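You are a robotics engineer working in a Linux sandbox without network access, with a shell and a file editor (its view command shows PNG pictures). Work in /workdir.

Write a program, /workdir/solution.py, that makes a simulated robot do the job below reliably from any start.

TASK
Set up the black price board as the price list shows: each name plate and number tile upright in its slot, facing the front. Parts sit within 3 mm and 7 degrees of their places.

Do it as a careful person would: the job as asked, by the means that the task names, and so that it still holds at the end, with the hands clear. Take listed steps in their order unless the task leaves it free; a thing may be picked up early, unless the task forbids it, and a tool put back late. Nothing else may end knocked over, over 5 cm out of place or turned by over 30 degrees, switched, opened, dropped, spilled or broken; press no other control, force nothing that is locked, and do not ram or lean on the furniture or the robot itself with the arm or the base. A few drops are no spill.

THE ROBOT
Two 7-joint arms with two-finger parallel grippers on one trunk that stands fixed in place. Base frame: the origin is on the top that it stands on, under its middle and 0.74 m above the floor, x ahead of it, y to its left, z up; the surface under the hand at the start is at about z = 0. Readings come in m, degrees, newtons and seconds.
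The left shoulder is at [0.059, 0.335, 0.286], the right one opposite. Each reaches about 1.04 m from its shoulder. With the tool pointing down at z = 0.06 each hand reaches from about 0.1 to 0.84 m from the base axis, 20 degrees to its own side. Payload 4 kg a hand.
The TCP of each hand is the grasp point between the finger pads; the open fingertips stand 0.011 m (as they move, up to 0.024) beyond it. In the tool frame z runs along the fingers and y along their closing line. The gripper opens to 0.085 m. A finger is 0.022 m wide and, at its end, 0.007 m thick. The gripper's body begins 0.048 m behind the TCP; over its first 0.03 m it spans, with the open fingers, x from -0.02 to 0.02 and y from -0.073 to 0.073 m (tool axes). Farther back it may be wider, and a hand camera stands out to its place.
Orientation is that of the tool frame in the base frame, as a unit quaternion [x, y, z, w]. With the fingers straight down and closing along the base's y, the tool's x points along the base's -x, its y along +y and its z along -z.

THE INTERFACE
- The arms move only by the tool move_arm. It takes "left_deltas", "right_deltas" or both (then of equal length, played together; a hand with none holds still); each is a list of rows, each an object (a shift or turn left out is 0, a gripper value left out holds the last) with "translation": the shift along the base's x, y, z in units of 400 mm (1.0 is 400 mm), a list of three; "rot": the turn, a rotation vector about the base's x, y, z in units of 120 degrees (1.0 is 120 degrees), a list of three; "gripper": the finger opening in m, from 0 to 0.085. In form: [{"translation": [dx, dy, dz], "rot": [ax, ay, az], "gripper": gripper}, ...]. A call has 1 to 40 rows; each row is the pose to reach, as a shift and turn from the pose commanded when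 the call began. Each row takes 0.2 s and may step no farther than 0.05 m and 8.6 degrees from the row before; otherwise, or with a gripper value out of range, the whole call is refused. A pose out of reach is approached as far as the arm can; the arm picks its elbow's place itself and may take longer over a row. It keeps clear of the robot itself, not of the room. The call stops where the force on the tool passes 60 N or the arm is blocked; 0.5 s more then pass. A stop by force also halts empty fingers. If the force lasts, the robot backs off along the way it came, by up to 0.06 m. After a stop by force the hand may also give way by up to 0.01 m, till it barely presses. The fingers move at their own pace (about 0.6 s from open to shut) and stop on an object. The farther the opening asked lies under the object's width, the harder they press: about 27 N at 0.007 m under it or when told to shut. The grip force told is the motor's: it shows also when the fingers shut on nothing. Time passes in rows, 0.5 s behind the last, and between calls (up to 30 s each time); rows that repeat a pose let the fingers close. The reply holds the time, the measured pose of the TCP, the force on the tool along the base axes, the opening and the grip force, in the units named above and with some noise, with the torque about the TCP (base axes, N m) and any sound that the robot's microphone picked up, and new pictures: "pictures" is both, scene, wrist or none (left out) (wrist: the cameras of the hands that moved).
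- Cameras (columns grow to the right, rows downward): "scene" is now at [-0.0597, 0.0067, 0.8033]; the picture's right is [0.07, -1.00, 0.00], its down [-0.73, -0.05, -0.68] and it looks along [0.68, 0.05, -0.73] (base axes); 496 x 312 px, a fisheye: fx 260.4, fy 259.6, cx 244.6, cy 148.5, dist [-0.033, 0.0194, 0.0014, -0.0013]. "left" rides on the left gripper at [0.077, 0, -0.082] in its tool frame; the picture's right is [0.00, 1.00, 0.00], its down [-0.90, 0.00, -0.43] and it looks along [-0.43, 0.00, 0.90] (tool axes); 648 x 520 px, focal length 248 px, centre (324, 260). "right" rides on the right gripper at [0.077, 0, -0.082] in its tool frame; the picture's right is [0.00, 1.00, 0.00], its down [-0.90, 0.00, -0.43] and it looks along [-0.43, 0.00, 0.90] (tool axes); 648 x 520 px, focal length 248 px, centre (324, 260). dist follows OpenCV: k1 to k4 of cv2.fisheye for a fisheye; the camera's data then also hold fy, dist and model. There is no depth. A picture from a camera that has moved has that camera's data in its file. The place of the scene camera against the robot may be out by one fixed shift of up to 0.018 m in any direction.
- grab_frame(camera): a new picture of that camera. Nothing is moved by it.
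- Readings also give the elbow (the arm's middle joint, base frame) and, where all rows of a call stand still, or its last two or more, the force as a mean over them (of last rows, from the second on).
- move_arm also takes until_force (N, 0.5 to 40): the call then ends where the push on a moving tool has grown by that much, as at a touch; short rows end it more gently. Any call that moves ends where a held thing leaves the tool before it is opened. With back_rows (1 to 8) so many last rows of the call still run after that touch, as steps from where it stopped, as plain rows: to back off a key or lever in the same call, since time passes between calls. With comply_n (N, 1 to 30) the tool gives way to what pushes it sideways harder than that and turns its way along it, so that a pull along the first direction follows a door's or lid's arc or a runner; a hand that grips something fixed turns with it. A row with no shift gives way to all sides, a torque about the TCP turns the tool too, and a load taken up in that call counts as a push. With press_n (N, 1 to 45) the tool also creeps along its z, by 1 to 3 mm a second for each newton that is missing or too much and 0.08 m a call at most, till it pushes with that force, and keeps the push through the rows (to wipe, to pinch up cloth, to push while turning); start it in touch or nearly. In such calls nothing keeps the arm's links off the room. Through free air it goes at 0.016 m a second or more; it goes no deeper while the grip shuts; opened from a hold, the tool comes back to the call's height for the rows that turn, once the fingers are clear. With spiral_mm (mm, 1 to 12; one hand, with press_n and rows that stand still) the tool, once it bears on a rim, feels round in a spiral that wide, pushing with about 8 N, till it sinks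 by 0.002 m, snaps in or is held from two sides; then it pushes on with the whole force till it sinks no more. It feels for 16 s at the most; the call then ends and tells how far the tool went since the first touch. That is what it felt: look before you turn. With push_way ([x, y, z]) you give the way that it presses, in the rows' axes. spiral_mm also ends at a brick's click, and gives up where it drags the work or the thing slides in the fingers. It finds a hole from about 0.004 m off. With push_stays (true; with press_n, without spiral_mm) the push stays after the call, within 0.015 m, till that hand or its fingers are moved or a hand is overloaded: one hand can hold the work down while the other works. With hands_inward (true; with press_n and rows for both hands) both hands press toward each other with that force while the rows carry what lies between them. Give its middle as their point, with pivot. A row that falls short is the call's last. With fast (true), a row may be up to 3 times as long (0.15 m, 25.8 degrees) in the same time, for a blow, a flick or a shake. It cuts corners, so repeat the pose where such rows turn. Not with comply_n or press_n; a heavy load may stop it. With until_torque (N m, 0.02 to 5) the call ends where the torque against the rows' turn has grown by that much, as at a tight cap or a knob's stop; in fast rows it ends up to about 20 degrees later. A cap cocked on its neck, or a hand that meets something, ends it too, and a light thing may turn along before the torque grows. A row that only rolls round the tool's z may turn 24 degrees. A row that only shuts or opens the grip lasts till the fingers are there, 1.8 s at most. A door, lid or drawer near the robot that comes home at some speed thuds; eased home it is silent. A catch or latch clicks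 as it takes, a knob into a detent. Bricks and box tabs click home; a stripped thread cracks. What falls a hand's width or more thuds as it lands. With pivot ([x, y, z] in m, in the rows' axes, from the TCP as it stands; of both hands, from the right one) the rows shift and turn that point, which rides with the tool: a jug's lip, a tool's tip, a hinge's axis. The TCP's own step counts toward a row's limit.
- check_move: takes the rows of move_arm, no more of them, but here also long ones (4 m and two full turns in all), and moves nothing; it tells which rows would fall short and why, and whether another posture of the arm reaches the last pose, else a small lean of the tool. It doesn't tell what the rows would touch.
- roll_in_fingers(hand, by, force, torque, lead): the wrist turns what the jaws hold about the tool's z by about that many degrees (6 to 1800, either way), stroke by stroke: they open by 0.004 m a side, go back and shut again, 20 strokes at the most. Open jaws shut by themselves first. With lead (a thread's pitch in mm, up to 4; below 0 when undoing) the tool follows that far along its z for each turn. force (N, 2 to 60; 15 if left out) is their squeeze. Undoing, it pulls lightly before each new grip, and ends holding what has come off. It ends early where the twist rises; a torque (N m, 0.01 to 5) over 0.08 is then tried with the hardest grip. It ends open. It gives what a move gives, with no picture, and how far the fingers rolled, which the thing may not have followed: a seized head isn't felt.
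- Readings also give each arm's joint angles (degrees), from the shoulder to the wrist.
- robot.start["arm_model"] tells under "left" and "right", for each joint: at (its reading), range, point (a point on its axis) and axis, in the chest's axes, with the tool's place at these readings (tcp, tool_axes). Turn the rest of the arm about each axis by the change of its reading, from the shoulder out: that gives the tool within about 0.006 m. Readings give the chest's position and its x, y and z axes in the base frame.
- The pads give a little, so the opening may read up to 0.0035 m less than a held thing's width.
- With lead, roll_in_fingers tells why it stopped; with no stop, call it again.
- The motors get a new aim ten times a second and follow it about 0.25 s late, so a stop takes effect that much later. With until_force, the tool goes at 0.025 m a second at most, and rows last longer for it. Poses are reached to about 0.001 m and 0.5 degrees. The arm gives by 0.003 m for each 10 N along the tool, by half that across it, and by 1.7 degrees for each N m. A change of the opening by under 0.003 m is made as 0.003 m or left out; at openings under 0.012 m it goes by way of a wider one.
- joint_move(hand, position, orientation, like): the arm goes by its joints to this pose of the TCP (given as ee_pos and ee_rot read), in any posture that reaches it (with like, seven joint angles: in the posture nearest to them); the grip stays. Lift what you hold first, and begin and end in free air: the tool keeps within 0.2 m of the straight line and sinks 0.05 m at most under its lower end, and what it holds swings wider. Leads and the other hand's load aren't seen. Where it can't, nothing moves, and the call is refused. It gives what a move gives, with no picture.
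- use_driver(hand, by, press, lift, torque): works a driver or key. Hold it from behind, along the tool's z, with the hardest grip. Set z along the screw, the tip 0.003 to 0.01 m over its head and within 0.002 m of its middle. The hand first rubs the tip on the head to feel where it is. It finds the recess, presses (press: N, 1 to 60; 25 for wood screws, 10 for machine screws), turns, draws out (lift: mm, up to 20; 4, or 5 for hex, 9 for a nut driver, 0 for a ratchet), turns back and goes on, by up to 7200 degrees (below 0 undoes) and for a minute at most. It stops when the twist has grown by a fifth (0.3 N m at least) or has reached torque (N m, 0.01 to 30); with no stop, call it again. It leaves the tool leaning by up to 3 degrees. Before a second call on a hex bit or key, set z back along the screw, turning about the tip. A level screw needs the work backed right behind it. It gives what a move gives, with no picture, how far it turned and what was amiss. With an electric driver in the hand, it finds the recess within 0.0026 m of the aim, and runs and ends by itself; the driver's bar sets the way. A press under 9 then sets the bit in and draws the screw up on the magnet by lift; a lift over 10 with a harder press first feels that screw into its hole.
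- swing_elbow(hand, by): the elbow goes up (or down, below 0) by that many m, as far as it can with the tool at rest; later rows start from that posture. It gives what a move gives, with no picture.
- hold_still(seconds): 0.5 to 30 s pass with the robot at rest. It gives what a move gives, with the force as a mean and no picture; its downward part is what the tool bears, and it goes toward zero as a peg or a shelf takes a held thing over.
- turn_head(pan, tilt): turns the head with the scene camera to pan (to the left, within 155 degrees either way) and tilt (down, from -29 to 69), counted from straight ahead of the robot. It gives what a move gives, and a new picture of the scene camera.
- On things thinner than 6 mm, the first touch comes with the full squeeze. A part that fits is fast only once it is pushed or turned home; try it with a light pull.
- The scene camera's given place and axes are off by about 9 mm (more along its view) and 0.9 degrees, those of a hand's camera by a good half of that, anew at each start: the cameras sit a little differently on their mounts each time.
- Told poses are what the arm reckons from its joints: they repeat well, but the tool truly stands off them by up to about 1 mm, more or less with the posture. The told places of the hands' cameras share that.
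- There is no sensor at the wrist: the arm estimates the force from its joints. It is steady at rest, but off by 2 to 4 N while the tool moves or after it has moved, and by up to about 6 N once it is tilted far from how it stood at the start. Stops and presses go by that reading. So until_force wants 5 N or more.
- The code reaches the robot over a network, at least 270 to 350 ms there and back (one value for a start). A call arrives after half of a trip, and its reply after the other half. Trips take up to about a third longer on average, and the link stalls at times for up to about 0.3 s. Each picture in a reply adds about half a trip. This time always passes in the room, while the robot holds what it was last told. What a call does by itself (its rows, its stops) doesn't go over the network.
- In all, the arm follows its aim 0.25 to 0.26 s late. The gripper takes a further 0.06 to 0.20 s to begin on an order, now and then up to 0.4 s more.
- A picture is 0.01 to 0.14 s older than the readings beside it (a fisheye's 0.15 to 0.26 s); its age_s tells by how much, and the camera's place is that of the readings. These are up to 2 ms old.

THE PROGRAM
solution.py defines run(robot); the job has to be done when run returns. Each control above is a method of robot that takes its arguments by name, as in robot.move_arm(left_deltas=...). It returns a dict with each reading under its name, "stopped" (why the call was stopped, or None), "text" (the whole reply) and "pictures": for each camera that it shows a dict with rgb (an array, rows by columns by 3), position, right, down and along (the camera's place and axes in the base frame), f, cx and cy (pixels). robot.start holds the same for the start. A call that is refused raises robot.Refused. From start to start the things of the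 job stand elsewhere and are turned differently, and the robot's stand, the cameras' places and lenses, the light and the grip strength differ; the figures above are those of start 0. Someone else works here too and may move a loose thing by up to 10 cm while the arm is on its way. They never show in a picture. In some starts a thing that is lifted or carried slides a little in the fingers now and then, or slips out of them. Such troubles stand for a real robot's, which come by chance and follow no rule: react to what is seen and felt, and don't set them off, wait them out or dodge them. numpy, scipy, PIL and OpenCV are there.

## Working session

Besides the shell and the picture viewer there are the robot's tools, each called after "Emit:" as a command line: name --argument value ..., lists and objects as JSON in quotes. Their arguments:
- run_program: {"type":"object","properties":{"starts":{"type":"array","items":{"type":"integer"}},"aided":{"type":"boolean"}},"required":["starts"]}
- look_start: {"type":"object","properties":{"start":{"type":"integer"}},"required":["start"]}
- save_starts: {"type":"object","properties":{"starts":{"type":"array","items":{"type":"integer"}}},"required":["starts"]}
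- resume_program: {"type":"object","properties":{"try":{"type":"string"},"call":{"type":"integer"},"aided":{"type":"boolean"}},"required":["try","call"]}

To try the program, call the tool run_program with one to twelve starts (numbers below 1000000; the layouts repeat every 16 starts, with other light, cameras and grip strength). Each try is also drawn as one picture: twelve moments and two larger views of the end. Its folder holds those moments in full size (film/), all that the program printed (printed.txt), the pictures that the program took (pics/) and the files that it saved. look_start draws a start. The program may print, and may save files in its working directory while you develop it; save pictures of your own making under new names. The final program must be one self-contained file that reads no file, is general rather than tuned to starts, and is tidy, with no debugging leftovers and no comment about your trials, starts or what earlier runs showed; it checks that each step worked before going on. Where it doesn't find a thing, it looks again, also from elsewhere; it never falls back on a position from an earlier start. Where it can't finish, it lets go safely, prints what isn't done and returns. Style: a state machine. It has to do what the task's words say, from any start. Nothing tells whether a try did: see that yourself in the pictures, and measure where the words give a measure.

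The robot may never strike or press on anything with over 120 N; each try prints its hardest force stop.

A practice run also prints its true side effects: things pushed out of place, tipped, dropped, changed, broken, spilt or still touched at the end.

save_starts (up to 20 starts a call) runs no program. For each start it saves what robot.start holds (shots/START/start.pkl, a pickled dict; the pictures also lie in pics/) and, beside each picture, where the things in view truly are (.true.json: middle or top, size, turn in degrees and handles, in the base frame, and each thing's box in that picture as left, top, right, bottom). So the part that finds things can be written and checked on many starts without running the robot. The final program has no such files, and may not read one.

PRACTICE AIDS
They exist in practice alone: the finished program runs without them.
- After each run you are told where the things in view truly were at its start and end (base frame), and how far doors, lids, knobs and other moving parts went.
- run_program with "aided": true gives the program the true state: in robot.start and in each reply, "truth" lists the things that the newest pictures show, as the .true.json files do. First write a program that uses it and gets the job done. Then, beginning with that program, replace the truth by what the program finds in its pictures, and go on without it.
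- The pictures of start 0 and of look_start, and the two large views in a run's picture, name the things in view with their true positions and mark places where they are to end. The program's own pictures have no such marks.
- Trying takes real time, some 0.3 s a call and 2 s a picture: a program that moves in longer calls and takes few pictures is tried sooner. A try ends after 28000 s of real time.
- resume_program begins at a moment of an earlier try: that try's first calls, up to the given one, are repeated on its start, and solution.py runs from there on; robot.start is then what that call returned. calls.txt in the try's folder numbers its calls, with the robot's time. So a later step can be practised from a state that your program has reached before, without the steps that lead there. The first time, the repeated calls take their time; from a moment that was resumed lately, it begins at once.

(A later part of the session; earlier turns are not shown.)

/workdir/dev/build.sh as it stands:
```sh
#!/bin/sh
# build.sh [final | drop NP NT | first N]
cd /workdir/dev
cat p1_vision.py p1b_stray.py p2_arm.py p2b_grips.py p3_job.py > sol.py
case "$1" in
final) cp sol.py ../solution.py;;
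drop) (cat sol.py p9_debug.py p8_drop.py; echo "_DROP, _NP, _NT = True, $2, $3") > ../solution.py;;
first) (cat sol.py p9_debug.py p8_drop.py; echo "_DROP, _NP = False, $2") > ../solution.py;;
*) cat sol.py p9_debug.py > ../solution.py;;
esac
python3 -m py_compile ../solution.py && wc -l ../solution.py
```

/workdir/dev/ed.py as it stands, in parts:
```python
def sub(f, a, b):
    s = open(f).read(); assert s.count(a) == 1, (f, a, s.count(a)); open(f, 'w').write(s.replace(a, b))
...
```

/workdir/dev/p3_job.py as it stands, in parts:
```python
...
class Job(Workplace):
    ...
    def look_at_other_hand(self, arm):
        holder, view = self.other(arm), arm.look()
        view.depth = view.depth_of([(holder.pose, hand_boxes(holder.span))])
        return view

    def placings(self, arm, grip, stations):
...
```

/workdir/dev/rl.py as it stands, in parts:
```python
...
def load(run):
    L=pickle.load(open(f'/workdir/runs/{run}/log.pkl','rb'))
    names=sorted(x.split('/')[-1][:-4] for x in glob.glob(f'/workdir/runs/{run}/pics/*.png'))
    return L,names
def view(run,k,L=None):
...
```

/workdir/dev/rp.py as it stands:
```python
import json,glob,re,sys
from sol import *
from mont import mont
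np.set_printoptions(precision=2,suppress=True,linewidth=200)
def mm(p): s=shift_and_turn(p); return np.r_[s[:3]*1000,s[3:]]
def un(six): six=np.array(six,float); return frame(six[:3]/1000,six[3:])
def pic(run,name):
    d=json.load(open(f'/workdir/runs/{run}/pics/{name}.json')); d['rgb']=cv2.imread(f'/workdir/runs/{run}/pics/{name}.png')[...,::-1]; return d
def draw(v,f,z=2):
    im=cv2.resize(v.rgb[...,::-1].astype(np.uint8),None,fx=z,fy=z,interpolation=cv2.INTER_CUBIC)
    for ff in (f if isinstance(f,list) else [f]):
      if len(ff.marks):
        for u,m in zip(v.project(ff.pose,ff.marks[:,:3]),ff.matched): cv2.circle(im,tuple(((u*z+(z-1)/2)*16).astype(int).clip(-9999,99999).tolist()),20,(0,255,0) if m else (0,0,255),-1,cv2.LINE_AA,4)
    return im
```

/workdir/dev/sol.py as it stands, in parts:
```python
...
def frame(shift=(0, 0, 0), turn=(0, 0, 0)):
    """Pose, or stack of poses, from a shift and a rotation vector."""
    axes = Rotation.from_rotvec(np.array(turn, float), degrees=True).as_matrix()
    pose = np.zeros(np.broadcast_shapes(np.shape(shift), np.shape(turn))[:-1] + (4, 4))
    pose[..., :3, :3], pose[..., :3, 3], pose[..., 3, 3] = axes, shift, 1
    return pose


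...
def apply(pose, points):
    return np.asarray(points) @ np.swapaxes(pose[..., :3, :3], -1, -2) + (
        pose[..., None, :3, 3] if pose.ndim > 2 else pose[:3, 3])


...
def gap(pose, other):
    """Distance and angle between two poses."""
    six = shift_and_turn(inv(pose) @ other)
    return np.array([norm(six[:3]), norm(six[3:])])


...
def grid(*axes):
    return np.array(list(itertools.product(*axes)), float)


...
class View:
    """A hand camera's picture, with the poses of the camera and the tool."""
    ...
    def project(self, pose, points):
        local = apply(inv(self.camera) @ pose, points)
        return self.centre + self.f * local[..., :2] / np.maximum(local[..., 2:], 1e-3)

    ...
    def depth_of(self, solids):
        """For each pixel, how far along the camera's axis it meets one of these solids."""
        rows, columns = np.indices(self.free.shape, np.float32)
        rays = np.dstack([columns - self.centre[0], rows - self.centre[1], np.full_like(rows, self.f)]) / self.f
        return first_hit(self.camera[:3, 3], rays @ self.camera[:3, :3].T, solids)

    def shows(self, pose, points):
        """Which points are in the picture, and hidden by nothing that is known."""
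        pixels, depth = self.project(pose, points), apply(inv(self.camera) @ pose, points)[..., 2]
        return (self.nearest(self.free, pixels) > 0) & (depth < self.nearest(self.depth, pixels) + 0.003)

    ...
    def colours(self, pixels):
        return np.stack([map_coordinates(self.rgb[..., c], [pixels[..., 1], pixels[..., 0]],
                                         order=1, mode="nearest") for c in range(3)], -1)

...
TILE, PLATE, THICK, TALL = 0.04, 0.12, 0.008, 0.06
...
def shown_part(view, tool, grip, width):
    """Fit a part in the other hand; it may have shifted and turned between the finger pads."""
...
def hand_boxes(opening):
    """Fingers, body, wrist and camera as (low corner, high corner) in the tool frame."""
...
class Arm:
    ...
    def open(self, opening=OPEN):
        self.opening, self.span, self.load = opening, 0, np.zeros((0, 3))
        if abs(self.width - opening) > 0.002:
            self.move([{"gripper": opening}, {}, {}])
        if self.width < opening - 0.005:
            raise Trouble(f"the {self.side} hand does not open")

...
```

```bash
cd /workdir/dev; cat ed.py rl.py lg.sh; python3 - <<'E'
from ed import *
sub('p3_job.py','''        view.depth = view.depth_of([(holder.pose, hand_boxes(holder.span))])
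        return view
''','''        view.depth = view.depth_of([(holder.pose, hand_boxes(holder.span))])
        return view
''')
E
cat > x12.py <<'E'
from rl import *
C=pickle.load(open('print.pkl','rb'))
def ratio(v,pose,width):
    if apply(inv(pose), v.camera[:3, 3])[1] > 0: pose = pose @ frame(turn=(0, 0, 180))
    points = grid(np.linspace(-0.36, 0.36, 30) * width, [-THICK / 2], np.linspace(-0.021, 0.021, 29))
    shown = v.shows(pose, points)
    if shown.mean()<.05: return shown.mean(),0,0
    shade = np.log(v.colours(v.project(pose, points)).min(1) + 10)
    ground = np.percentile(shade[shown], 30 if width == PLATE else 70)
    ink = (shown & (np.abs(shade - ground) > 0.6)).reshape(30, 29)
    rows = np.minimum(ink.sum(0), 4) - 2 * shown.reshape(30, 29).mean(0)
    return shown.mean(), ink.sum()/shown.sum(), rows[-8:].sum() - rows[:8].sum()
for i,c in enumerate(C):
    v=View(dict(rgb=c['rgb'],f=248.,cx=324,cy=260),c['tool'],c['mount']); w=c['width']; pose=c['pose']
    o=[]
    for m in (0,0.002,0.003):
        v.depth=v.depth_of([(c['holder'],hand_boxes(c['span'])+[[-m],[m]])])
        o.append("%.2f %.3f %5.1f"%ratio(v,pose,w))
    print(i,w,c['span'],' | '.join(o))
E
python3 x12.py
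```

```text
def sub(f, a, b):
    s = open(f).read(); assert s.count(a) == 1, (f, a, s.count(a)); open(f, 'w').write(s.replace(a, b))
def between(f, a, b, new):
    "replace from the start of a up to (not including) b"
    s = open(f).read(); assert s.count(a) == 1, (f, a, s.count(a)); i = s.index(a); j = s.index(b, i + 1); open(f, 'w').write(s[:i] + new + s[j:])
import pickle
from rp import *
def load(run):
    L=pickle.load(open(f'/workdir/runs/{run}/log.pkl','rb'))
    names=sorted(x.split('/')[-1][:-4] for x in glob.glob(f'/workdir/runs/{run}/pics/*.png'))
    return L,names
def view(run,k,L=None):
    "k-th grab (1-based)"
    L,names=load(run); n,cam,r=L['pics'][k-1]
    names=[x for x in names if not x.startswith('000')]
    if 'tools' in L: tool=L['tools'][k-1]
    else:
        d=pic(run,names[k-1]); C=np.eye(4); C[:3]=np.array([d['right'],d['down'],d['along'],d['position']]).T
        tool=C@inv(MOUNT)
    assert names[k-1].endswith(cam)
    return View(pic(run,names[k-1]),tool,L['mounts'][cam]),r
def true(r,name):
    t=[t for t in r['truth'] if t['name']==name][0]; return frame((*t['centre'][:2],0),(0,0,t['yaw']))
def sight(run,s):
    "view and thing of a logged sighting"
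    L,names=load(run); names=[x for x in names if not x.startswith('000')]
    v=View(pic(run,names[s['k']-1]),L['tools'][s['k']-1],s['mount']); v.free=np.unpackbits(s['free']).reshape(v.free.shape)
    th=[t for t in new_things() if t.name==s['name']][0]; th.pose=s['prior']
    for sl,f in zip(getattr(th,'slots',[]),s['filled']): sl.filled=f
    return v,th
#!/bin/sh
grep -v '^  #\|^      err\|sight\|stands\|^AIM\|^INSERT\|^RELEASE\|^CHOOSE\|^PICK\|^CARRY\|   held\|^SHOW\|^FETCH\|^SEEK\|^HAND\|spots' /workdir/runs/$1/debug.txt | sed 's/np.float64//g; s/  */ /g; s/cpu=[0-9]*//; s/ cam \[[^]]*\]//' | cut -c1-170 | sed -n '/^APPROACH/,$p'
0 0.12 0.06 1.00 0.192  22.0 | 1.00 0.192  22.0 | 1.00 0.192  22.0
1 0.04 0.008 1.00 0.021   4.0 | 0.96 0.000   2.3 | 0.94 0.000   3.7
2 0.04 0.008 0.98 0.276  33.4 | 0.95 0.257  32.1 | 0.93 0.246  31.3
3 0.04 0.008 0.88 0.281  23.2 | 0.82 0.256  18.3 | 0.79 0.243  17.0
4 0.04 0.008 0.88 0.280  23.8 | 0.83 0.249  20.7 | 0.82 0.242  20.7
5 0.04 0.008 0.87 0.278  23.5 | 0.82 0.257  18.5 | 0.78 0.240  16.5
6 0.04 0.008 0.88 0.275  20.0 | 0.84 0.255  19.1 | 0.81 0.240  21.1
7 0.04 0.008 0.96 0.343  10.9 | 0.94 0.333  23.3 | 0.92 0.333  26.5
8 0.04 0.008 0.96 0.328  20.5 | 0.93 0.328  26.9 | 0.91 0.333  26.8
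9 0.12 0.06 1.00 0.000   0.0 | 1.00 0.000   0.0 | 1.00 0.000   0.0
10 0.12 0.06 1.00 0.295  28.0 | 1.00 0.295  28.0 | 1.00 0.295  28.0
11 0.12 0.008 0.86 0.005   4.4 | 0.81 0.000   5.3 | 0.78 0.000   6.0
12 0.12 0.008 0.85 0.166  24.5 | 0.80 0.172  25.5 | 0.77 0.174  26.1
13 0.12 0.008 0.87 0.199  24.3 | 0.83 0.186  25.3 | 0.80 0.191  25.9
14 0.12 0.008 0.93 0.203  14.1 | 0.90 0.212  12.6 | 0.88 0.215  12.1
15 0.12 0.008 0.93 0.231  15.9 | 0.90 0.234  14.8 | 0.88 0.238  14.5
16 0.04 0.008 0.86 0.254  34.9 | 0.80 0.244  20.8 | 0.76 0.239  17.7
17 0.04 0.04 1.00 0.000   0.0 | 1.00 0.000   0.0 | 1.00 0.000   0.0
18 0.04 0.04 1.00 0.000   0.0 | 1.00 0.000   0.0 | 1.00 0.000   0.0
19 0.04 0.04 1.00 0.000   0.0 | 1.00 0.000   0.0 | 1.00 0.000   0.0
20 0.04 0.04 1.00 0.000   0.0 | 1.00 0.000   0.0 | 1.00 0.000   0.0
21 0.04 0.04 1.00 0.000   0.0 | 1.00 0.000   0.0 | 1.00 0.000   0.0
22 0.04 0.04 1.00 0.000   0.0 | 1.00 0.000   0.0 | 1.00 0.000   0.0
23 0.04 0.04 1.00 0.000   0.0 | 1.00 0.000   0.0 | 1.00 0.000   0.0
24 0.04 0.04 1.00 0.000   0.0 | 1.00 0.000   0.0 | 1.00 0.000   0.0
25 0.04 0.04 1.00 0.000   0.0 | 1.00 0.000   0.0 | 1.00 0.000   0.0
26 0.04 0.04 1.00 0.000   0.0 | 1.00 0.000   0.0 | 1.00 0.000   0.0
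27 0.12 0.06 1.00 0.310  28.0 | 1.00 0.310  28.0 | 1.00 0.310  28.0
28 0.12 0.06 1.00 0.267  23.0 | 1.00 0.267  23.0 | 1.00 0.267  23.0
29 0.12 0.06 1.00 0.031  24.0 | 1.00 0.031  24.0 | 0.97 0.023  18.0
30 0.12 0.06 1.00 0.294  28.0 | 1.00 0.294  28.0 | 1.00 0.294  28.0
31 0.12 0.06 1.00 0.267  28.0 | 1.00 0.267  28.0 | 1.00 0.267  28.0
32 0.04 0.008 0.86 0.283  30.0 | 0.82 0.263  19.4 | 0.78 0.263  16.6
33 0.04 0.008 0.87 0.020  17.5 | 0.82 0.000   7.7 | 0.78 0.000   8.3
34 0.04 0.008 0.91 0.327  37.3 | 0.87 0.311  39.4 | 0.85 0.310  40.5
35 0.04 0.008 0.91 0.341  37.0 | 0.88 0.323  39.2 | 0.85 0.312  40.5
36 0.04 0.008 0.89 0.380  16.9 | 0.85 0.391  22.1 | 0.82 0.402  21.6
37 0.04 0.008 0.93 0.383  14.8 | 0.89 0.371  22.4 | 0.86 0.380  23.7
38 0.04 0.008 0.93 0.372  16.1 | 0.89 0.370  25.5 | 0.86 0.382  23.9
39 0.12 0.06 1.00 0.303  28.0 | 1.00 0.303  28.0 | 1.00 0.303  28.0
40 0.12 0.008 0.94 0.313  31.5 | 0.90 0.312  33.1 | 0.87 0.306  34.0
41 0.04 0.04 1.00 0.000   0.0 | 1.00 0.000   0.0 | 1.00 0.000   0.0
42 0.04 0.04 1.00 0.347  32.0 | 1.00 0.347  32.0 | 1.00 0.347  32.0
43 0.04 0.008 0.83 0.179  31.6 | 0.78 0.142  20.6 | 0.75 0.138  18.5
44 0.12 0.008 0.94 0.002   5.6 | 0.90 0.000   5.6 | 0.89 0.000   6.4
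45 0.12 0.008 0.94 0.301  31.6 | 0.91 0.306  33.3 | 0.90 0.307  33.9
46 0.12 0.008 0.93 0.000   4.3 | 0.89 0.000   5.3 | 0.88 0.000   5.9
47 0.12 0.008 0.91 0.186  24.8 | 0.87 0.182  25.9 | 0.86 0.175  25.9
48 0.04 0.04 1.00 0.348  32.0 | 1.00 0.348  32.0 | 1.00 0.348  32.0
49 0.04 0.008 0.82 0.455  13.3 | 0.74 0.467  17.7 | 0.71 0.476  16.6
50 0.04 0.04 1.00 0.313  32.0 | 1.00 0.313  32.0 | 1.00 0.313  32.0
51 0.12 0.06 1.00 0.000   0.0 | 1.00 0.000   0.0 | 1.00 0.000   0.0
52 0.12 0.06 1.00 0.187  20.0 | 1.00 0.187  20.0 | 1.00 0.187  20.0
53 0.04 0.008 0.98 0.320  33.2 | 0.94 0.304  35.4 | 0.92 0.301  36.4
54 0.04 0.008 0.74 0.256  18.8 | 0.65 0.237  14.9 | 0.61 0.238  15.6
55 0.12 0.008 0.93 0.287  32.1 | 0.90 0.280  33.6 | 0.87 0.272  34.3
56 0.12 0.008 0.90 0.292  32.3 | 0.85 0.291  33.6 | 0.83 0.289  33.9
57 0.04 0.008 0.85 0.315  32.9 | 0.79 0.282  24.1 | 0.76 0.281  22.4
58 0.12 0.008 0.94 0.231  13.5 | 0.91 0.234  15.0 | 0.89 0.238  14.4
59 0.12 0.06 1.00 0.299  28.0 | 1.00 0.299  28.0 | 1.00 0.299  28.0
60 0.04 0.008 0.93 0.019  -0.1 | 0.86 0.000  -2.1 | 0.83 0.000  -2.9
61 0.04 0.008 0.93 0.330  32.1 | 0.87 0.319  34.1 | 0.83 0.318  34.6
62 0.04 0.008 0.74 0.065  22.3 | 0.69 0.025  14.5 | 0.65 0.000  14.9
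63 0.12 0.008 0.92 0.269  32.5 | 0.88 0.272  33.8 | 0.86 0.271  34.2
64 0.12 0.06 1.00 0.000   0.0 | 1.00 0.000   0.0 | 1.00 0.000   0.0
65 0.12 0.06 1.00 0.291  28.0 | 1.00 0.291  28.0 | 1.00 0.291  28.0
66 0.04 0.06 1.00 0.000   0.0 | 1.00 0.000   0.0 | 1.00 0.000   0.0
67 0.04 0.06 1.00 0.306  32.0 | 1.00 0.306  32.0 | 1.00 0.306  32.0
68 0.04 0.008 0.90 0.332  28.9 | 0.83 0.327  26.9 | 0.80 0.333  25.9
69 0.04 0.008 0.92 0.288  26.8 | 0.88 0.268  23.2 | 0.84 0.270  21.3
```

```bash
cd /workdir/dev; python3 - <<'E'
from ed import *
sub('p3_job.py','''        view.depth = view.depth_of([(holder.pose, hand_boxes(holder.span))])
        return view
''','''        view.depth = view.depth_of([(holder.pose, hand_boxes(holder.span) + [[-0.003], [0.003]])])
        return view
''')
E
./build.sh
cat > x12.py <<'E'
from rl import *
C=pickle.load(open('print.pkl','rb'))
for i,c in enumerate(C):
    v=View(dict(rgb=c['rgb'],f=248.,cx=324,cy=260),c['tool'],c['mount']); w=c['width']; pose=c['pose']
    o=[]; F=[]
    for m in (0,0.003):
        v.depth=v.depth_of([(c['holder'],hand_boxes(c['span'])+[[-m],[m]])])
        f=shown_part(v,c['holder'],inv(pose)@c['holder'],w); F.append(f)
        o.append("%.2f %d"%(f.share,f.matched.sum()))
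    print(i,w,c['span'],' | '.join(o), np.round(gap(F[0].pose,F[1].pose)*(1000,1),1))
E
python3 x12.py | column -c 200
```

```text
1909 ../solution.pybash: column: command not found
Exception ignored on flushing sys.stdout:
BrokenPipeError: [Errno 32] Broken pipe
```

```bash
cd /workdir/dev; python3 x12.py | paste - - -
```

```text
0 0.12 0.06 0.51 56 | 0.48 49 [0.3 0.4]	1 0.04 0.008 0.73 51 | 0.74 50 [0.1 0.2]	2 0.04 0.008 0.88 49 | 0.91 49 [0.  0.1]
3 0.04 0.008 0.80 56 | 0.83 50 [0.1 0.1]	4 0.04 0.008 0.91 50 | 0.92 49 [0.1 0.1]	5 0.04 0.008 0.87 61 | 0.87 52 [0.2 0.2]
6 0.04 0.008 0.85 58 | 0.85 57 [0.  0.1]	7 0.04 0.008 0.72 42 | 0.70 37 [0.1 0.4]	8 0.04 0.008 0.60 36 | 0.57 30 [0.4 0.5]
9 0.12 0.06 0.59 65 | 0.58 60 [0.1 0.3]	10 0.12 0.06 0.83 85 | 0.81 61 [0.1 0.2]	11 0.12 0.008 0.86 102 | 0.85 99 [0. 0.]
12 0.12 0.008 0.92 110 | 0.92 107 [0. 0.]	13 0.12 0.008 0.62 75 | 0.62 72 [0. 0.]	14 0.12 0.008 0.86 82 | 0.88 79 [0. 0.]
15 0.12 0.008 0.91 102 | 0.92 99 [0. 0.]	16 0.04 0.008 0.84 47 | 0.85 45 [0.1 0.1]	17 0.04 0.04 0.79 56 | 0.79 55 [0.1 0.1]
18 0.04 0.04 0.79 53 | 0.79 53 [0. 0.]	19 0.04 0.04 0.68 48 | 0.70 48 [0.3 0.2]	20 0.04 0.04 0.78 53 | 0.80 53 [0.1 0.1]
21 0.04 0.04 0.79 54 | 0.79 52 [0.2 0.2]	22 0.04 0.04 0.70 51 | 0.70 48 [0.1 0.1]	23 0.04 0.04 0.75 53 | 0.74 51 [0.2 0.2]
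24 0.04 0.04 0.73 52 | 0.75 52 [0.2 0.1]	25 0.04 0.04 0.76 54 | 0.75 52 [0.1 0.1]	26 0.04 0.04 0.70 46 | 0.74 48 [0.8 0.3]
27 0.12 0.06 0.71 78 | 0.71 74 [0. 0.]	28 0.12 0.06 0.79 95 | 0.80 93 [0. 0.]	29 0.12 0.06 0.90 70 | 0.91 53 [0.3 0.4]
30 0.12 0.06 0.86 95 | 0.88 94 [0.  0.1]	31 0.12 0.06 0.60 72 | 0.61 72 [0. 0.]	32 0.04 0.008 0.91 51 | 0.90 47 [0.  0.2]
33 0.04 0.008 0.81 48 | 0.82 47 [0.4 1.2]	34 0.04 0.008 0.91 51 | 0.91 49 [0.1 0.2]	35 0.04 0.008 0.78 53 | 0.78 53 [0. 0.]
36 0.04 0.008 0.75 38 | 0.75 36 [0. 0.]	37 0.04 0.008 0.82 50 | 0.81 48 [0.  0.1]	38 0.04 0.008 0.69 35 | 0.69 34 [0.1 0.1]
39 0.12 0.06 0.83 101 | 0.82 98 [0. 0.]	40 0.12 0.008 0.73 77 | 0.72 73 [0.  0.1]	41 0.04 0.04 0.82 58 | 0.80 56 [0.1 0.1]
42 0.04 0.04 0.83 48 | 0.84 41 [0.1 0.1]	43 0.04 0.008 0.73 51 | 0.72 49 [0.  0.1]	44 0.12 0.008 0.89 93 | 0.89 92 [0. 0.]
45 0.12 0.008 0.83 87 | 0.83 85 [0. 0.]	46 0.12 0.008 0.66 80 | 0.66 78 [0. 0.]	47 0.12 0.008 0.95 99 | 0.95 95 [0. 0.]
48 0.04 0.04 0.82 50 | 0.81 47 [0.1 0.1]	49 0.04 0.008 0.92 55 | 0.91 48 [0.3 0.3]	50 0.04 0.04 0.76 44 | 0.73 38 [0.  0.2]
51 0.12 0.06 0.90 109 | 0.90 97 [0.  0.1]	52 0.12 0.06 0.92 101 | 0.91 83 [0.1 0. ]	53 0.04 0.008 0.68 47 | 0.71 48 [0.5 0.8]
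54 0.04 0.008 0.58 40 | 0.59 40 [0. 0.]	55 0.12 0.008 0.78 81 | 0.77 79 [0. 0.]	56 0.12 0.008 0.74 78 | 0.72 70 [0.1 0.2]
57 0.04 0.008 0.67 47 | 0.64 41 [0.2 0.1]	58 0.12 0.008 0.77 87 | 0.83 90 [0.3 0.4]	59 0.12 0.06 0.69 76 | 0.69 76 [0. 0.]
60 0.04 0.008 0.78 52 | 0.77 51 [0. 0.]	61 0.04 0.008 0.77 55 | 0.77 53 [0.2 0.2]	62 0.04 0.008 0.93 51 | 0.92 46 [0.1 0.1]
63 0.12 0.008 0.96 74 | 0.96 72 [0. 0.]	64 0.12 0.06 0.85 94 | 0.87 85 [0.1 0.1]	65 0.12 0.06 0.76 85 | 0.73 77 [0.1 0.4]
66 0.04 0.06 0.67 47 | 0.70 45 [0.7 2.8]	67 0.04 0.06 0.89 55 | 0.88 43 [0.5 0.2]	68 0.04 0.008 0.91 61 | 0.91 60 [0. 0.]
69 0.04 0.008 0.84 59 | 0.84 57 [0.1 0.2]		
```

```bash
cd /workdir/dev; ./build.sh; tail -3 ../solution.py
```

```text
1909 ../solution.py
    spy = _Spy(robot); job = Job(spy); _job.append(job)
    try: job.run()
    finally: _pickle.dump(dict(pics=spy.pics, tools=_tools, sights=_sights, events=_events, mounts={a.side: a.mount for a in job.arms}), open("log.pkl", "wb"))
```

Emit:
run_program --starts '[32,34,35,37,38,39,40,42,43,44,46,47]' --aided true

```text
start 32: the program ran to its end; ended at 639 s after 284 calls; force stops 0; side effects: none; picture: runs/026_start32/film.png
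truly, at the start (base frame, m): price board middle [0.347, -0.071, 0.062], turned -93.0 degrees; number zero tile middle [0.179, 0.314, 0.04], turned -58.0 degrees; number two tile middle [0.265, 0.177, 0.04], turned -58.0 degrees; number three tile middle [0.228, 0.345, 0.07], turned -58.0 degrees; number four tile middle [0.256, 0.299, 0.07], turned -58.0 degrees; number five tile middle [0.285, 0.253, 0.07], turned -58.0 degrees; number five tile middle [0.314, 0.208, 0.07], turned -58.0 degrees; number seven tile middle [0.306, 0.33, 0.1], turned -58.0 degrees; number eight tile middle [0.334, 0.284, 0.1], turned -58.0 degrees; number nine tile middle [0.363, 0.238, 0.1], turned -58.0 degrees; feta name plate middle [0.421, -0.387, 0.092], turned -90.0 degrees; gouda name plate middle [0.473, -0.387, 0.118], turned -90.0 degrees; brie name plate middle [0.317, -0.386, 0.04], turned -90.0 degrees; price list middle [0.597, -0.049, 0.133], turned -91.0 degrees; number six tile middle [0.277, 0.376, 0.1], turned -58.0 degrees; swiss name plate middle [0.369, -0.387, 0.066], turned -90.0 degrees
truly, at the end (base frame, m): price board middle [0.347, -0.071, 0.062], turned -93.0 degrees; number zero tile middle [0.283, -0.191, 0.04], turned -93.0 degrees; number two tile middle [0.343, -0.148, 0.07], turned -93.0 degrees; number three tile middle [0.285, -0.146, 0.04], turned -94.0 degrees; number four tile middle [0.401, -0.151, 0.1], turned -93.0 degrees; number five tile middle [0.341, -0.194, 0.07], turned -93.0 degrees; number five tile middle [0.288, -0.086, 0.04], turned -94.0 degrees; number seven tile middle [0.404, -0.092, 0.1], turned -93.0 degrees; number eight tile middle [0.346, -0.088, 0.07], turned -93.0 degrees; number nine tile middle [0.398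, -0.197, 0.1], turned -93.0 degrees; feta name plate middle [0.294, 0.03, 0.04], turned -93.0 degrees; gouda name plate middle [0.352, 0.027, 0.07], turned -93.0 degrees; brie name plate middle [0.41, 0.024, 0.1], turned -93.0 degrees; number six tile middle [0.277, 0.376, 0.1], turned -58.0 degrees; swiss name plate middle [0.369, -0.387, 0.066], turned -90.0 degrees
The board is set up as the list shows.

start 34: the program ran to its end; ended at 621 s after 277 calls; force stops 0; side effects: none; picture: runs/026_start34/film.png
truly, at the start (base frame, m): price board middle [0.273, -0.061, 0.062], turned -94.0 degrees; number zero tile middle [0.278, 0.376, 0.04], turned -88.0 degrees; number two tile middle [0.285, 0.214, 0.04], turned -88.0 degrees; number three tile middle [0.336, 0.378, 0.07], turned -88.0 degrees; number four tile middle [0.338, 0.324, 0.07], turned -88.0 degrees; number five tile middle [0.34, 0.27, 0.07], turned -88.0 degrees; number five tile middle [0.343, 0.216, 0.07], turned -88.0 degrees; number seven tile middle [0.396, 0.327, 0.1], turned -88.0 degrees; number eight tile middle [0.398, 0.273, 0.1], turned -88.0 degrees; number nine tile middle [0.401, 0.219, 0.1], turned -88.0 degrees; feta name plate middle [0.326, -0.394, 0.092], turned -79.0 degrees; gouda name plate middle [0.377, -0.384, 0.118], turned -79.0 degrees; brie name plate middle [0.224, -0.415, 0.04], turned -79.0 degrees; price list middle [0.583, -0.026, 0.133], turned -82.0 degrees; number six tile middle [0.394, 0.381, 0.1], turned -88.0 degrees; number rack middle [0.339, 0.297, 0.042], turned -88.0 degrees
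truly, at the end (base frame, m): price board middle [0.273, -0.061, 0.062], turned -94.0 degrees; number zero tile middle [0.207, -0.181, 0.04], turned -94.0 degrees; number two tile middle [0.268, -0.139, 0.07], turned -94.0 degrees; number three tile middle [0.21, -0.134, 0.04], turned -94.0 degrees; number four tile middle [0.326, -0.143, 0.1], turned -94.0 degrees; number five tile middle [0.214, -0.075, 0.04], turned -94.0 degrees; number five tile middle [0.265, -0.184, 0.07], turned -94.0 degrees; number seven tile middle [0.329, -0.083, 0.1], turned -94.0 degrees; number eight tile middle [0.272, -0.079, 0.07], turned -95.0 degrees; number nine tile middle [0.322, -0.188, 0.1], turned -94.0 degrees; feta name plate middle [0.222, 0.041, 0.04], turned -94.0 degrees; gouda name plate middle [0.28, 0.037, 0.07], turned -94.0 degrees; brie name plate middle [0.338, 0.033, 0.1], turned -94.0 degrees; swiss name plate middle [0.275, -0.405, 0.066], turned -79.0 degrees; number six tile middle [0.394, 0.381, 0.1], turned -88.0 degrees; plate rack middle [0.3, -0.399, 0.051], turned -79.0 degrees
The board is set up as the list shows.

start 35: the program ran to its end; ended at 718 s after 313 calls; force stops 0; side effects: none; picture: runs/026_start35/film.png
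truly, at the start (base frame, m): price board middle [0.295, -0.113, 0.062], turned -101.0 degrees; number zero tile middle [0.25, 0.31, 0.04], turned -76.0 degrees; number two tile middle [0.29, 0.153, 0.04], turned -76.0 degrees; number three tile middle [0.306, 0.324, 0.07], turned -76.0 degrees; number four tile middle [0.319, 0.272, 0.07], turned -76.0 degrees; number five tile middle [0.332, 0.22, 0.07], turned -76.0 degrees; number five tile middle [0.346, 0.167, 0.07], turned -76.0 degrees; number seven tile middle [0.375, 0.286, 0.1], turned -76.0 degrees; number eight tile middle [0.389, 0.234, 0.1], turned -76.0 degrees; number nine tile middle [0.402, 0.182, 0.1], turned -76.0 degrees; feta name plate middle [0.274, -0.421, 0.092], turned -70.0 degrees; gouda name plate middle [0.322, -0.402, 0.118], turned -70.0 degrees; number six tile middle [0.362, 0.339, 0.1], turned -76.0 degrees; price list middle [0.546, -0.135, 0.133], turned -87.0 degrees; number rack middle [0.326, 0.246, 0.042], turned -76.0 degrees; number one tile middle [0.276, 0.206, 0.04], turned -76.0 degrees
truly, at the end (base frame, m): price board middle [0.295, -0.113, 0.062], turned -101.0 degrees; number zero tile middle [0.215, -0.223, 0.04], turned -101.0 degrees; number two tile middle [0.281, -0.189, 0.07], turned -101.0 degrees; number three tile middle [0.224, -0.178, 0.04], turned -101.0 degrees; number four tile middle [0.338, -0.201, 0.1], turned -100.0 degrees; number five tile middle [0.235, -0.119, 0.04], turned -101.0 degrees; number five tile middle [0.272, -0.234, 0.07], turned -101.0 degrees; number seven tile middle [0.349, -0.141, 0.1], turned -101.0 degrees; number eight tile middle [0.292, -0.13, 0.07], turned -101.0 degrees; number nine tile middle [0.329,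 -0.245, 0.1], turned -101.0 degrees; feta name plate middle [0.257, -0.005, 0.04], turned -101.0 degrees; gouda name plate middle [0.314, -0.016, 0.07], turned -101.0 degrees; brie name plate middle [0.371, -0.028, 0.1], turned -101.0 degrees; swiss name plate middle [0.225, -0.439, 0.066], turned -70.0 degrees; cheddar bar middle [0.309, 0.775, 0.038], turned -90.0 degrees; plate rack middle [0.249, -0.43, 0.051], turned -70.0 degrees
The board is set up as the list shows.

start 37: the program ran to its end; ended at 782 s after 330 calls; force stops 0; side effects: none; picture: runs/026_start37/film.png
truly, at the start (base frame, m): price board middle [0.263, 0.122, 0.062], turned -91.0 degrees; number zero tile middle [0.354, 0.562, 0.04], turned -92.0 degrees; number two tile middle [0.349, 0.4, 0.04], turned -92.0 degrees; number three tile middle [0.412, 0.56, 0.07], turned -92.0 degrees; number four tile middle [0.41, 0.506, 0.07], turned -92.0 degrees; number five tile middle [0.409, 0.452, 0.07], turned -92.0 degrees; number five tile middle [0.407, 0.398, 0.07], turned -92.0 degrees; number seven tile middle [0.468, 0.505, 0.1], turned -92.0 degrees; number eight tile middle [0.467, 0.451, 0.1], turned -92.0 degrees; number nine tile middle [0.465, 0.397, 0.1], turned -92.0 degrees; feta name plate middle [0.236, -0.153, 0.092], turned -87.0 degrees; gouda name plate middle [0.288, -0.15, 0.118], turned -87.0 degrees; brie name plate middle [0.132, -0.159, 0.04], turned -87.0 degrees; price list middle [0.502, 0.054, 0.133], turned -82.0 degrees; number six tile middle [0.47, 0.559, 0.1], turned -92.0 degrees; number one tile middle [0.352, 0.508, 0.04], turned -92.0 degrees
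truly, at the end (base frame, m): price board middle [0.263, 0.122, 0.062], turned -91.0 degrees; number zero tile middle [0.203, 0.0, 0.04], turned -91.0 degrees; number two tile middle [0.262, 0.045, 0.07], turned -90.0 degrees; number three tile middle [0.204, 0.045, 0.04], turned -91.0 degrees; number four tile middle [0.32, 0.044, 0.1], turned -91.0 degrees; number five tile middle [0.261, -0.001, 0.07], turned -91.0 degrees; number five tile middle [0.205, 0.105, 0.04], turned -91.0 degrees; number seven tile middle [0.321, 0.104, 0.1], turned -91.0 degrees; number eight tile middle [0.263, 0.104, 0.07], turned -92.0 degrees; number nine tile middle [0.319, -0.002, 0.1], turned -91.0 degrees; feta name plate middle [0.207, 0.221, 0.04], turned -91.0 degrees; gouda name plate middle [0.265, 0.221, 0.07], turned -91.0 degrees; brie name plate middle [0.322, 0.219, 0.1], turned -91.0 degrees; fondue pot middle [0.143, -0.788, 0.041], turned -180.0 degrees; number one tile middle [0.352, 0.508, 0.04], turned -92.0 degrees; number six tile middle [0.47, 0.559, 0.1], turned -92.0 degrees
CARRY: the part has slipped out of the fingers
The board is set up as the list shows.

start 38: the program ran to its end; ended at 772 s after 332 calls; force stops 0; side effects: none; picture: runs/026_start38/film.png
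truly, at the start (base frame, m): price board middle [0.328, -0.197, 0.062], turned -88.0 degrees; number zero tile middle [0.221, 0.217, 0.04], turned -72.0 degrees; number two tile middle [0.27, 0.063, 0.04], turned -72.0 degrees; number three tile middle [0.276, 0.235, 0.07], turned -72.0 degrees; number four tile middle [0.293, 0.184, 0.07], turned -72.0 degrees; number five tile middle [0.309, 0.132, 0.07], turned -72.0 degrees; number five tile middle [0.325, 0.081, 0.07], turned -72.0 degrees; number seven tile middle [0.348, 0.201, 0.1], turned -72.0 degrees; number eight tile middle [0.364, 0.15, 0.1], turned -72.0 degrees; number nine tile middle [0.381, 0.098, 0.1], turned -72.0 degrees; brie name plate middle [0.09, -0.563, 0.04], turned -65.0 degrees; price list middle [0.539, -0.128, 0.133], turned -90.0 degrees; number six tile middle [0.332, 0.253, 0.1], turned -72.0 degrees; number rack middle [0.301, 0.158, 0.042], turned -72.0 degrees; number one tile middle [0.254, 0.115, 0.04], turned -72.0 degrees; calculator middle [0.558, -0.68, 0.01], turned -102.0 degrees
truly, at the end (base frame, m): price board middle [0.328, -0.197, 0.062], turned -88.0 degrees; number zero tile middle [0.275, -0.322, 0.04], turned -88.0 degrees; number two tile middle [0.331, -0.274, 0.07], turned -89.0 degrees; number three tile middle [0.273, -0.276, 0.04], turned -89.0 degrees; number four tile middle [0.389, -0.272, 0.1], turned -89.0 degrees; number five tile middle [0.333, -0.32, 0.07], turned -89.0 degrees; number five tile middle [0.271, -0.217, 0.04], turned -89.0 degrees; number seven tile middle [0.387, -0.213, 0.1], turned -88.0 degrees; number eight tile middle [0.329, -0.215, 0.07], turned -89.0 degrees; number nine tile middle [0.391, -0.318, 0.1], turned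 -89.0 degrees; feta name plate middle [0.267, -0.101, 0.04], turned -88.0 degrees; gouda name plate middle [0.325, -0.099, 0.07], turned -88.0 degrees; brie name plate middle [0.383, -0.096, 0.1], turned -88.0 degrees; swiss name plate middle [0.137, -0.541, 0.066], turned -65.0 degrees; edam bar middle [0.243, 0.675, 0.038], turned -90.0 degrees; cheddar bar middle [0.309, 0.675, 0.038], turned -90.0 degrees
The board is set up as the list shows.

start 39: the program ran to its end; ended at 941 s after 382 calls; force stops 0; side effects: none; picture: runs/026_start39/film.png
truly, at the start (base frame, m): price board middle [0.309, 0.042, 0.062], turned -89.0 degrees; number zero tile middle [0.233, 0.449, 0.04], turned -84.0 degrees; number two tile middle [0.25, 0.288, 0.04], turned -84.0 degrees; number three tile middle [0.291, 0.455, 0.07], turned -84.0 degrees; number four tile middle [0.296, 0.401, 0.07], turned -84.0 degrees; number five tile middle [0.302, 0.348, 0.07], turned -84.0 degrees; number five tile middle [0.308, 0.294, 0.07], turned -84.0 degrees; number seven tile middle [0.354, 0.407, 0.1], turned -84.0 degrees; number eight tile middle [0.36, 0.354, 0.1], turned -84.0 degrees; number nine tile middle [0.365, 0.3, 0.1], turned -84.0 degrees; feta name plate middle [0.275, -0.268, 0.092], turned -57.0 degrees; gouda name plate middle [0.318, -0.239, 0.118], turned -57.0 degrees; brie name plate middle [0.188, -0.324, 0.04], turned -57.0 degrees; number six tile middle [0.348, 0.461, 0.1], turned -84.0 degrees; number rack middle [0.299, 0.375, 0.042], turned -84.0 degrees; price list middle [0.535, 0.148, 0.133], turned -84.0 degrees
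truly, at the end (base frame, m): price board middle [0.309, 0.042, 0.062], turned -89.0 degrees; number zero tile middle [0.254, -0.084, 0.04], turned -89.0 degrees; number two tile middle [0.311, -0.035, 0.07], turned -89.0 degrees; number three tile middle [0.253, -0.037, 0.04], turned -89.0 degrees; number four tile middle [0.368, -0.034, 0.1], turned -88.0 degrees; number five tile middle [0.251, 0.023, 0.04], turned -88.0 degrees; number five tile middle [0.311, -0.081, 0.07], turned -88.0 degrees; number seven tile middle [0.367, 0.025, 0.1], turned -89.0 degrees; number eight tile middle [0.311, 0.024, 0.07], turned -89.0 degrees; number nine tile middle [0.37, -0.08, 0.1], turned -89.0 degrees; feta name plate middle [0.248, 0.138, 0.04], turned -89.0 degrees; gouda name plate middle [0.307, 0.14, 0.07], turned -89.0 degrees; brie name plate middle [0.364, 0.141, 0.1], turned -89.0 degrees; number six tile middle [0.348, 0.461, 0.1], turned -84.0 degrees; number one tile middle [0.239, 0.395, 0.04], turned -84.0 degrees; fondue pot middle [0.143, -0.888, 0.041], turned -180.0 degrees
CARRY: the part has slipped out of the fingers
SHOW: the part has slipped out of the fingers
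The board is set up as the list shows.

start 40: the program ran to its end; ended at 862 s after 377 calls; force stops 0; side effects: none; picture: runs/026_start40/film.png
truly, at the start (base frame, m): price board middle [0.288, -0.21, 0.062], turned -99.0 degrees; number zero tile middle [0.17, 0.228, 0.04], turned -96.0 degrees; number two tile middle [0.154, 0.067, 0.04], turned -96.0 degrees; number three tile middle [0.228, 0.223, 0.07], turned -96.0 degrees; number four tile middle [0.222, 0.169, 0.07], turned -96.0 degrees; number five tile middle [0.217, 0.115, 0.07], turned -96.0 degrees; number five tile middle [0.212, 0.062, 0.07], turned -96.0 degrees; number seven tile middle [0.28, 0.164, 0.1], turned -96.0 degrees; number eight tile middle [0.275, 0.11, 0.1], turned -96.0 degrees; number nine tile middle [0.27, 0.056, 0.1], turned -96.0 degrees; feta name plate middle [0.206, -0.522, 0.092], turned -64.0 degrees; gouda name plate middle [0.253, -0.5, 0.118], turned -64.0 degrees; calculator middle [0.558, -0.68, 0.01], turned -102.0 degrees; plate rack middle [0.183, -0.534, 0.051], turned -64.0 degrees; number six tile middle [0.285, 0.217, 0.1], turned -96.0 degrees; price list middle [0.542, -0.219, 0.133], turned -93.0 degrees
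truly, at the end (base frame, m): price board middle [0.288, -0.21, 0.062], turned -99.0 degrees; number zero tile middle [0.212, -0.324, 0.04], turned -98.0 degrees; number two tile middle [0.277, -0.287, 0.07], turned -98.0 degrees; number three tile middle [0.219, -0.278, 0.04], turned -98.0 degrees; number four tile middle [0.334, -0.296, 0.1], turned -99.0 degrees; number five tile middle [0.228, -0.22, 0.04], turned -98.0 degrees; number five tile middle [0.27, -0.332, 0.07], turned -98.0 degrees; number seven tile middle [0.343, -0.237, 0.1], turned -99.0 degrees; number eight tile middle [0.286, -0.227, 0.07], turned -98.0 degrees; number nine tile middle [0.327, -0.341, 0.1], turned -99.0 degrees; feta name plate middle [0.246, -0.104, 0.04], turned -98.0 degrees; gouda name plate middle [0.303, -0.113, 0.07], turned -99.0 degrees; brie name plate middle [0.36, -0.121, 0.1], turned -99.0 degrees; swiss name plate middle [0.159, -0.545, 0.066], turned -64.0 degrees; edam bar middle [0.243, 0.675, 0.038], turned -90.0 degrees; cheddar bar middle [0.309, 0.675, 0.038], turned -90.0 degrees
The board is set up as the list shows.

start 42: the program ran to its end; ended at 826 s after 370 calls; force stops 0; side effects: none; picture: runs/026_start42/film.png
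truly, at the start (base frame, m): price board middle [0.3, -0.165, 0.062], turned -94.0 degrees; number zero tile middle [0.139, 0.24, 0.04], turned -83.0 degrees; number two tile middle [0.159, 0.08, 0.04], turned -83.0 degrees; number three tile middle [0.196, 0.248, 0.07], turned -83.0 degrees; number four tile middle [0.203, 0.194, 0.07], turned -83.0 degrees; number five tile middle [0.209, 0.14, 0.07], turned -83.0 degrees; number five tile middle [0.216, 0.087, 0.07], turned -83.0 degrees; number seven tile middle [0.26, 0.201, 0.1], turned -83.0 degrees; number eight tile middle [0.267, 0.148, 0.1], turned -83.0 degrees; number nine tile middle [0.274, 0.094, 0.1], turned -83.0 degrees; feta name plate middle [0.278, -0.444, 0.092], turned -91.0 degrees; gouda name plate middle [0.33, -0.445, 0.118], turned -91.0 degrees; brie name plate middle [0.174, -0.443, 0.04], turned -91.0 degrees; number six tile middle [0.254, 0.255, 0.1], turned -83.0 degrees; price list middle [0.575, -0.263, 0.133], turned -80.0 degrees; number rack middle [0.206, 0.167, 0.042], turned -83.0 degrees
truly, at the end (base frame, m): price board middle [0.3, -0.165, 0.062], turned -94.0 degrees; number zero tile middle [0.235, -0.285, 0.04], turned -94.0 degrees; number two tile middle [0.296, -0.244, 0.07], turned -94.0 degrees; number three tile middle [0.238, -0.239, 0.04], turned -94.0 degrees; number four tile middle [0.354, -0.246, 0.1], turned -94.0 degrees; number five tile middle [0.293, -0.29, 0.07], turned -94.0 degrees; number five tile middle [0.241, -0.18, 0.04], turned -93.0 degrees; number seven tile middle [0.357, -0.187, 0.1], turned -93.0 degrees; number eight tile middle [0.299, -0.184, 0.07], turned -93.0 degrees; number nine tile middle [0.351, -0.292, 0.1], turned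 -93.0 degrees; feta name plate middle [0.249, -0.064, 0.04], turned -93.0 degrees; gouda name plate middle [0.307, -0.067, 0.07], turned -94.0 degrees; brie name plate middle [0.365, -0.072, 0.1], turned -94.0 degrees; edam bar middle [0.293, 0.725, 0.038], turned -90.0 degrees; swiss name plate middle [0.226, -0.444, 0.066], turned -91.0 degrees; cheddar bar middle [0.359, 0.725, 0.038], turned -90.0 degrees
The board is set up as the list shows.

start 43: the program ran to its end; ended at 728 s after 298 calls; force stops 0; side effects: none; picture: runs/026_start43/film.png
truly, at the start (base frame, m): price board middle [0.248, -0.133, 0.062], turned 2.0 degrees; number zero tile middle [0.274, 0.242, 0.04], turned -100.0 degrees; number two tile middle [0.246, 0.082, 0.04], turned -100.0 degrees; number three tile middle [0.331, 0.232, 0.07], turned -100.0 degrees; number four tile middle [0.321, 0.179, 0.07], turned -100.0 degrees; number five tile middle [0.312, 0.126, 0.07], turned -100.0 degrees; number five tile middle [0.303, 0.072, 0.07], turned -100.0 degrees; number seven tile middle [0.379, 0.169, 0.1], turned -100.0 degrees; number eight tile middle [0.369, 0.116, 0.1], turned -100.0 degrees; number nine tile middle [0.36, 0.062, 0.1], turned -100.0 degrees; feta name plate middle [0.384, -0.356, 0.092], turned -83.0 degrees; gouda name plate middle [0.436, -0.35, 0.118], turned -83.0 degrees; brie name plate middle [0.281, -0.369, 0.04], turned -83.0 degrees; number six tile middle [0.388, 0.222, 0.1], turned -100.0 degrees; price list middle [0.581, 0.021, 0.133], turned -96.0 degrees; number rack middle [0.317, 0.152, 0.042], turned -100.0 degrees
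truly, at the end (base frame, m): price board middle [0.248, -0.133, 0.062], turned 2.0 degrees; number zero tile middle [0.374, -0.185, 0.04], turned 2.0 degrees; number two tile middle [0.326, -0.129, 0.07], turned 2.0 degrees; number three tile middle [0.328, -0.187, 0.04], turned 2.0 degrees; number four tile middle [0.323, -0.072, 0.1], turned 2.0 degrees; number five tile middle [0.371, -0.127, 0.07], turned 2.0 degrees; number five tile middle [0.268, -0.19, 0.04], turned 2.0 degrees; number seven tile middle [0.264, -0.074, 0.1], turned 2.0 degrees; number eight tile middle [0.266, -0.132, 0.07], turned 2.0 degrees; number nine tile middle [0.369, -0.069, 0.1], turned 2.0 degrees; feta name plate middle [0.152, -0.195, 0.04], turned 2.0 degrees; gouda name plate middle [0.15, -0.137, 0.07], turned 3.0 degrees; brie name plate middle [0.147, -0.079, 0.1], turned 2.0 degrees; cheddar bar middle [0.359, 0.825, 0.038], turned -90.0 degrees; swiss name plate middle [0.333, -0.363, 0.066], turned -83.0 degrees
AIM: the price board was not where it had been
AIM: the price board was not where it had been
The board is set up as the list shows.

start 44: the program ran to its end; ended at 952 s after 484 calls; force stops 0; side effects: none; picture: runs/026_start44/film.png
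truly, at the start (base frame, m): price board middle [0.221, -0.198, 0.062], turned -91.0 degrees; number zero tile middle [0.196, 0.214, 0.04], turned -100.0 degrees; number two tile middle [0.167, 0.054, 0.04], turned -100.0 degrees; number three tile middle [0.253, 0.203, 0.07], turned -100.0 degrees; number four tile middle [0.244, 0.15, 0.07], turned -100.0 degrees; number five tile middle [0.234, 0.097, 0.07], turned -100.0 degrees; number five tile middle [0.224, 0.044, 0.07], turned -100.0 degrees; number seven tile middle [0.301, 0.14, 0.1], turned -100.0 degrees; number eight tile middle [0.291, 0.087, 0.1], turned -100.0 degrees; number nine tile middle [0.281, 0.033, 0.1], turned -100.0 degrees; gouda name plate middle [0.238, -0.507, 0.118], turned -70.0 degrees; brie name plate middle [0.092, -0.559, 0.04], turned -70.0 degrees; price list middle [0.538, -0.093, 0.133], turned -94.0 degrees; number six tile middle [0.31, 0.193, 0.1], turned -100.0 degrees; calculator middle [0.558, -0.68, 0.01], turned -102.0 degrees; plate rack middle [0.165, -0.533, 0.051], turned -70.0 degrees
truly, at the end (base frame, m): price board middle [0.221, -0.198, 0.062], turned -91.0 degrees; number zero tile middle [0.161, -0.32, 0.04], turned -91.0 degrees; number two tile middle [0.22, -0.275, 0.07], turned -90.0 degrees; number three tile middle [0.162, -0.275, 0.04], turned -91.0 degrees; number four tile middle [0.278, -0.276, 0.1], turned -90.0 degrees; number five tile middle [0.219, -0.322, 0.07], turned -90.0 degrees; number five tile middle [0.163, -0.214, 0.04], turned -90.0 degrees; number seven tile middle [0.279, -0.217, 0.1], turned -90.0 degrees; number eight tile middle [0.221, -0.216, 0.07], turned -90.0 degrees; number nine tile middle [0.277, -0.323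, 0.1], turned -90.0 degrees; feta name plate middle [0.165, -0.098, 0.04], turned -91.0 degrees; gouda name plate middle [0.223, -0.1, 0.07], turned -91.0 degrees; brie name plate middle [0.281, -0.1, 0.1], turned -91.0 degrees; swiss name plate middle [0.14, -0.542, 0.066], turned -70.0 degrees; edam bar middle [0.243, 0.675, 0.038], turned -90.0 degrees; plate rack middle [0.165, -0.533, 0.051], turned -70.0 degrees
CARRY: the part has slipped out of the fingers
The board is set up as the list shows.

start 46: the program ran to its end; ended at 694 s after 302 calls; force stops 0; side effects: none; picture: runs/026_start46/film.png
truly, at the start (base frame, m): price board middle [0.36, -0.06, 0.062], turned -89.0 degrees; number zero tile middle [0.201, 0.333, 0.04], turned -72.0 degrees; number two tile middle [0.252, 0.179, 0.04], turned -72.0 degrees; number three tile middle [0.256, 0.351, 0.07], turned -72.0 degrees; number four tile middle [0.273, 0.3, 0.07], turned -72.0 degrees; number five tile middle [0.29, 0.248, 0.07], turned -72.0 degrees; number five tile middle [0.307, 0.197, 0.07], turned -72.0 degrees; number seven tile middle [0.328, 0.318, 0.1], turned -72.0 degrees; number eight tile middle [0.345, 0.266, 0.1], turned -72.0 degrees; number nine tile middle [0.362, 0.215, 0.1], turned -72.0 degrees; feta name plate middle [0.369, -0.392, 0.092], turned -102.0 degrees; gouda name plate middle [0.42, -0.402, 0.118], turned -102.0 degrees; brie name plate middle [0.268, -0.371, 0.04], turned -102.0 degrees; number six tile middle [0.312, 0.369, 0.1], turned -72.0 degrees; number rack middle [0.282, 0.274, 0.042], turned -72.0 degrees; number one tile middle [0.235, 0.23, 0.04], turned -72.0 degrees
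truly, at the end (base frame, m): price board middle [0.36, -0.06, 0.062], turned -89.0 degrees; number zero tile middle [0.303, -0.185, 0.04], turned -89.0 degrees; number two tile middle [0.361, -0.138, 0.07], turned -89.0 degrees; number three tile middle [0.303, -0.139, 0.04], turned -89.0 degrees; number four tile middle [0.419, -0.137, 0.1], turned -89.0 degrees; number five tile middle [0.362, -0.184, 0.07], turned -89.0 degrees; number five tile middle [0.302, -0.078, 0.04], turned -90.0 degrees; number seven tile middle [0.418, -0.077, 0.1], turned -90.0 degrees; number eight tile middle [0.36, -0.078, 0.07], turned -90.0 degrees; number nine tile middle [0.42, -0.184, 0.1], turned -89.0 degrees; feta name plate middle [0.301, 0.038, 0.04], turned -89.0 degrees; gouda name plate middle [0.359, 0.038, 0.07], turned -89.0 degrees; brie name plate middle [0.417, 0.038, 0.1], turned -89.0 degrees; edam bar middle [0.293, 0.825, 0.038], turned -90.0 degrees; number six tile middle [0.312, 0.369, 0.1], turned -72.0 degrees; cheddar bar middle [0.359, 0.825, 0.038], turned -90.0 degrees
The board is set up as the list shows.

start 47: the program ran to its end; ended at 604 s after 273 calls; force stops 0; side effects: none; picture: runs/026_start47/film.png
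truly, at the start (base frame, m): price board middle [0.351, -0.156, 0.062], turned -85.0 degrees; number zero tile middle [0.214, 0.276, 0.04], turned -97.0 degrees; number two tile middle [0.194, 0.115, 0.04], turned -97.0 degrees; number three tile middle [0.271, 0.269, 0.07], turned -97.0 degrees; number four tile middle [0.265, 0.215, 0.07], turned -97.0 degrees; number five tile middle [0.258, 0.162, 0.07], turned -97.0 degrees; number five tile middle [0.251, 0.108, 0.07], turned -97.0 degrees; number seven tile middle [0.322, 0.208, 0.1], turned -97.0 degrees; number eight tile middle [0.316, 0.154, 0.1], turned -97.0 degrees; number nine tile middle [0.309, 0.101, 0.1], turned -97.0 degrees; feta name plate middle [0.3, -0.485, 0.092], turned -99.0 degrees; gouda name plate middle [0.351, -0.493, 0.118], turned -99.0 degrees; brie name plate middle [0.197, -0.468, 0.04], turned -99.0 degrees; price list middle [0.586, -0.073, 0.133], turned -89.0 degrees; number six tile middle [0.329, 0.262, 0.1], turned -97.0 degrees; number rack middle [0.261, 0.188, 0.042], turned -97.0 degrees
truly, at the end (base frame, m): price board middle [0.351, -0.156, 0.062], turned -85.0 degrees; number zero tile middle [0.304, -0.284, 0.04], turned -85.0 degrees; number two tile middle [0.358, -0.233, 0.07], turned -85.0 degrees; number three tile middle [0.301, -0.239, 0.04], turned -85.0 degrees; number four tile middle [0.416, -0.228, 0.1], turned -85.0 degrees; number five tile middle [0.296, -0.179, 0.04], turned -85.0 degrees; number five tile middle [0.362, -0.279, 0.07], turned -85.0 degrees; number seven tile middle [0.411, -0.169, 0.1], turned -85.0 degrees; number eight tile middle [0.353, -0.174, 0.07], turned -85.0 degrees; number nine tile middle [0.42, -0.274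, 0.1], turned -85.0 degrees; feta name plate middle [0.285, -0.063, 0.04], turned -85.0 degrees; gouda name plate middle [0.344, -0.058, 0.07], turned -85.0 degrees; brie name plate middle [0.401, -0.053, 0.1], turned -85.0 degrees; swiss name plate middle [0.249, -0.477, 0.066], turned -99.0 degrees; edam bar middle [0.293, 0.725, 0.038], turned -90.0 degrees; cheddar bar middle [0.359, 0.725, 0.038], turned -90.0 degrees
The board is set up as the list shows.
```

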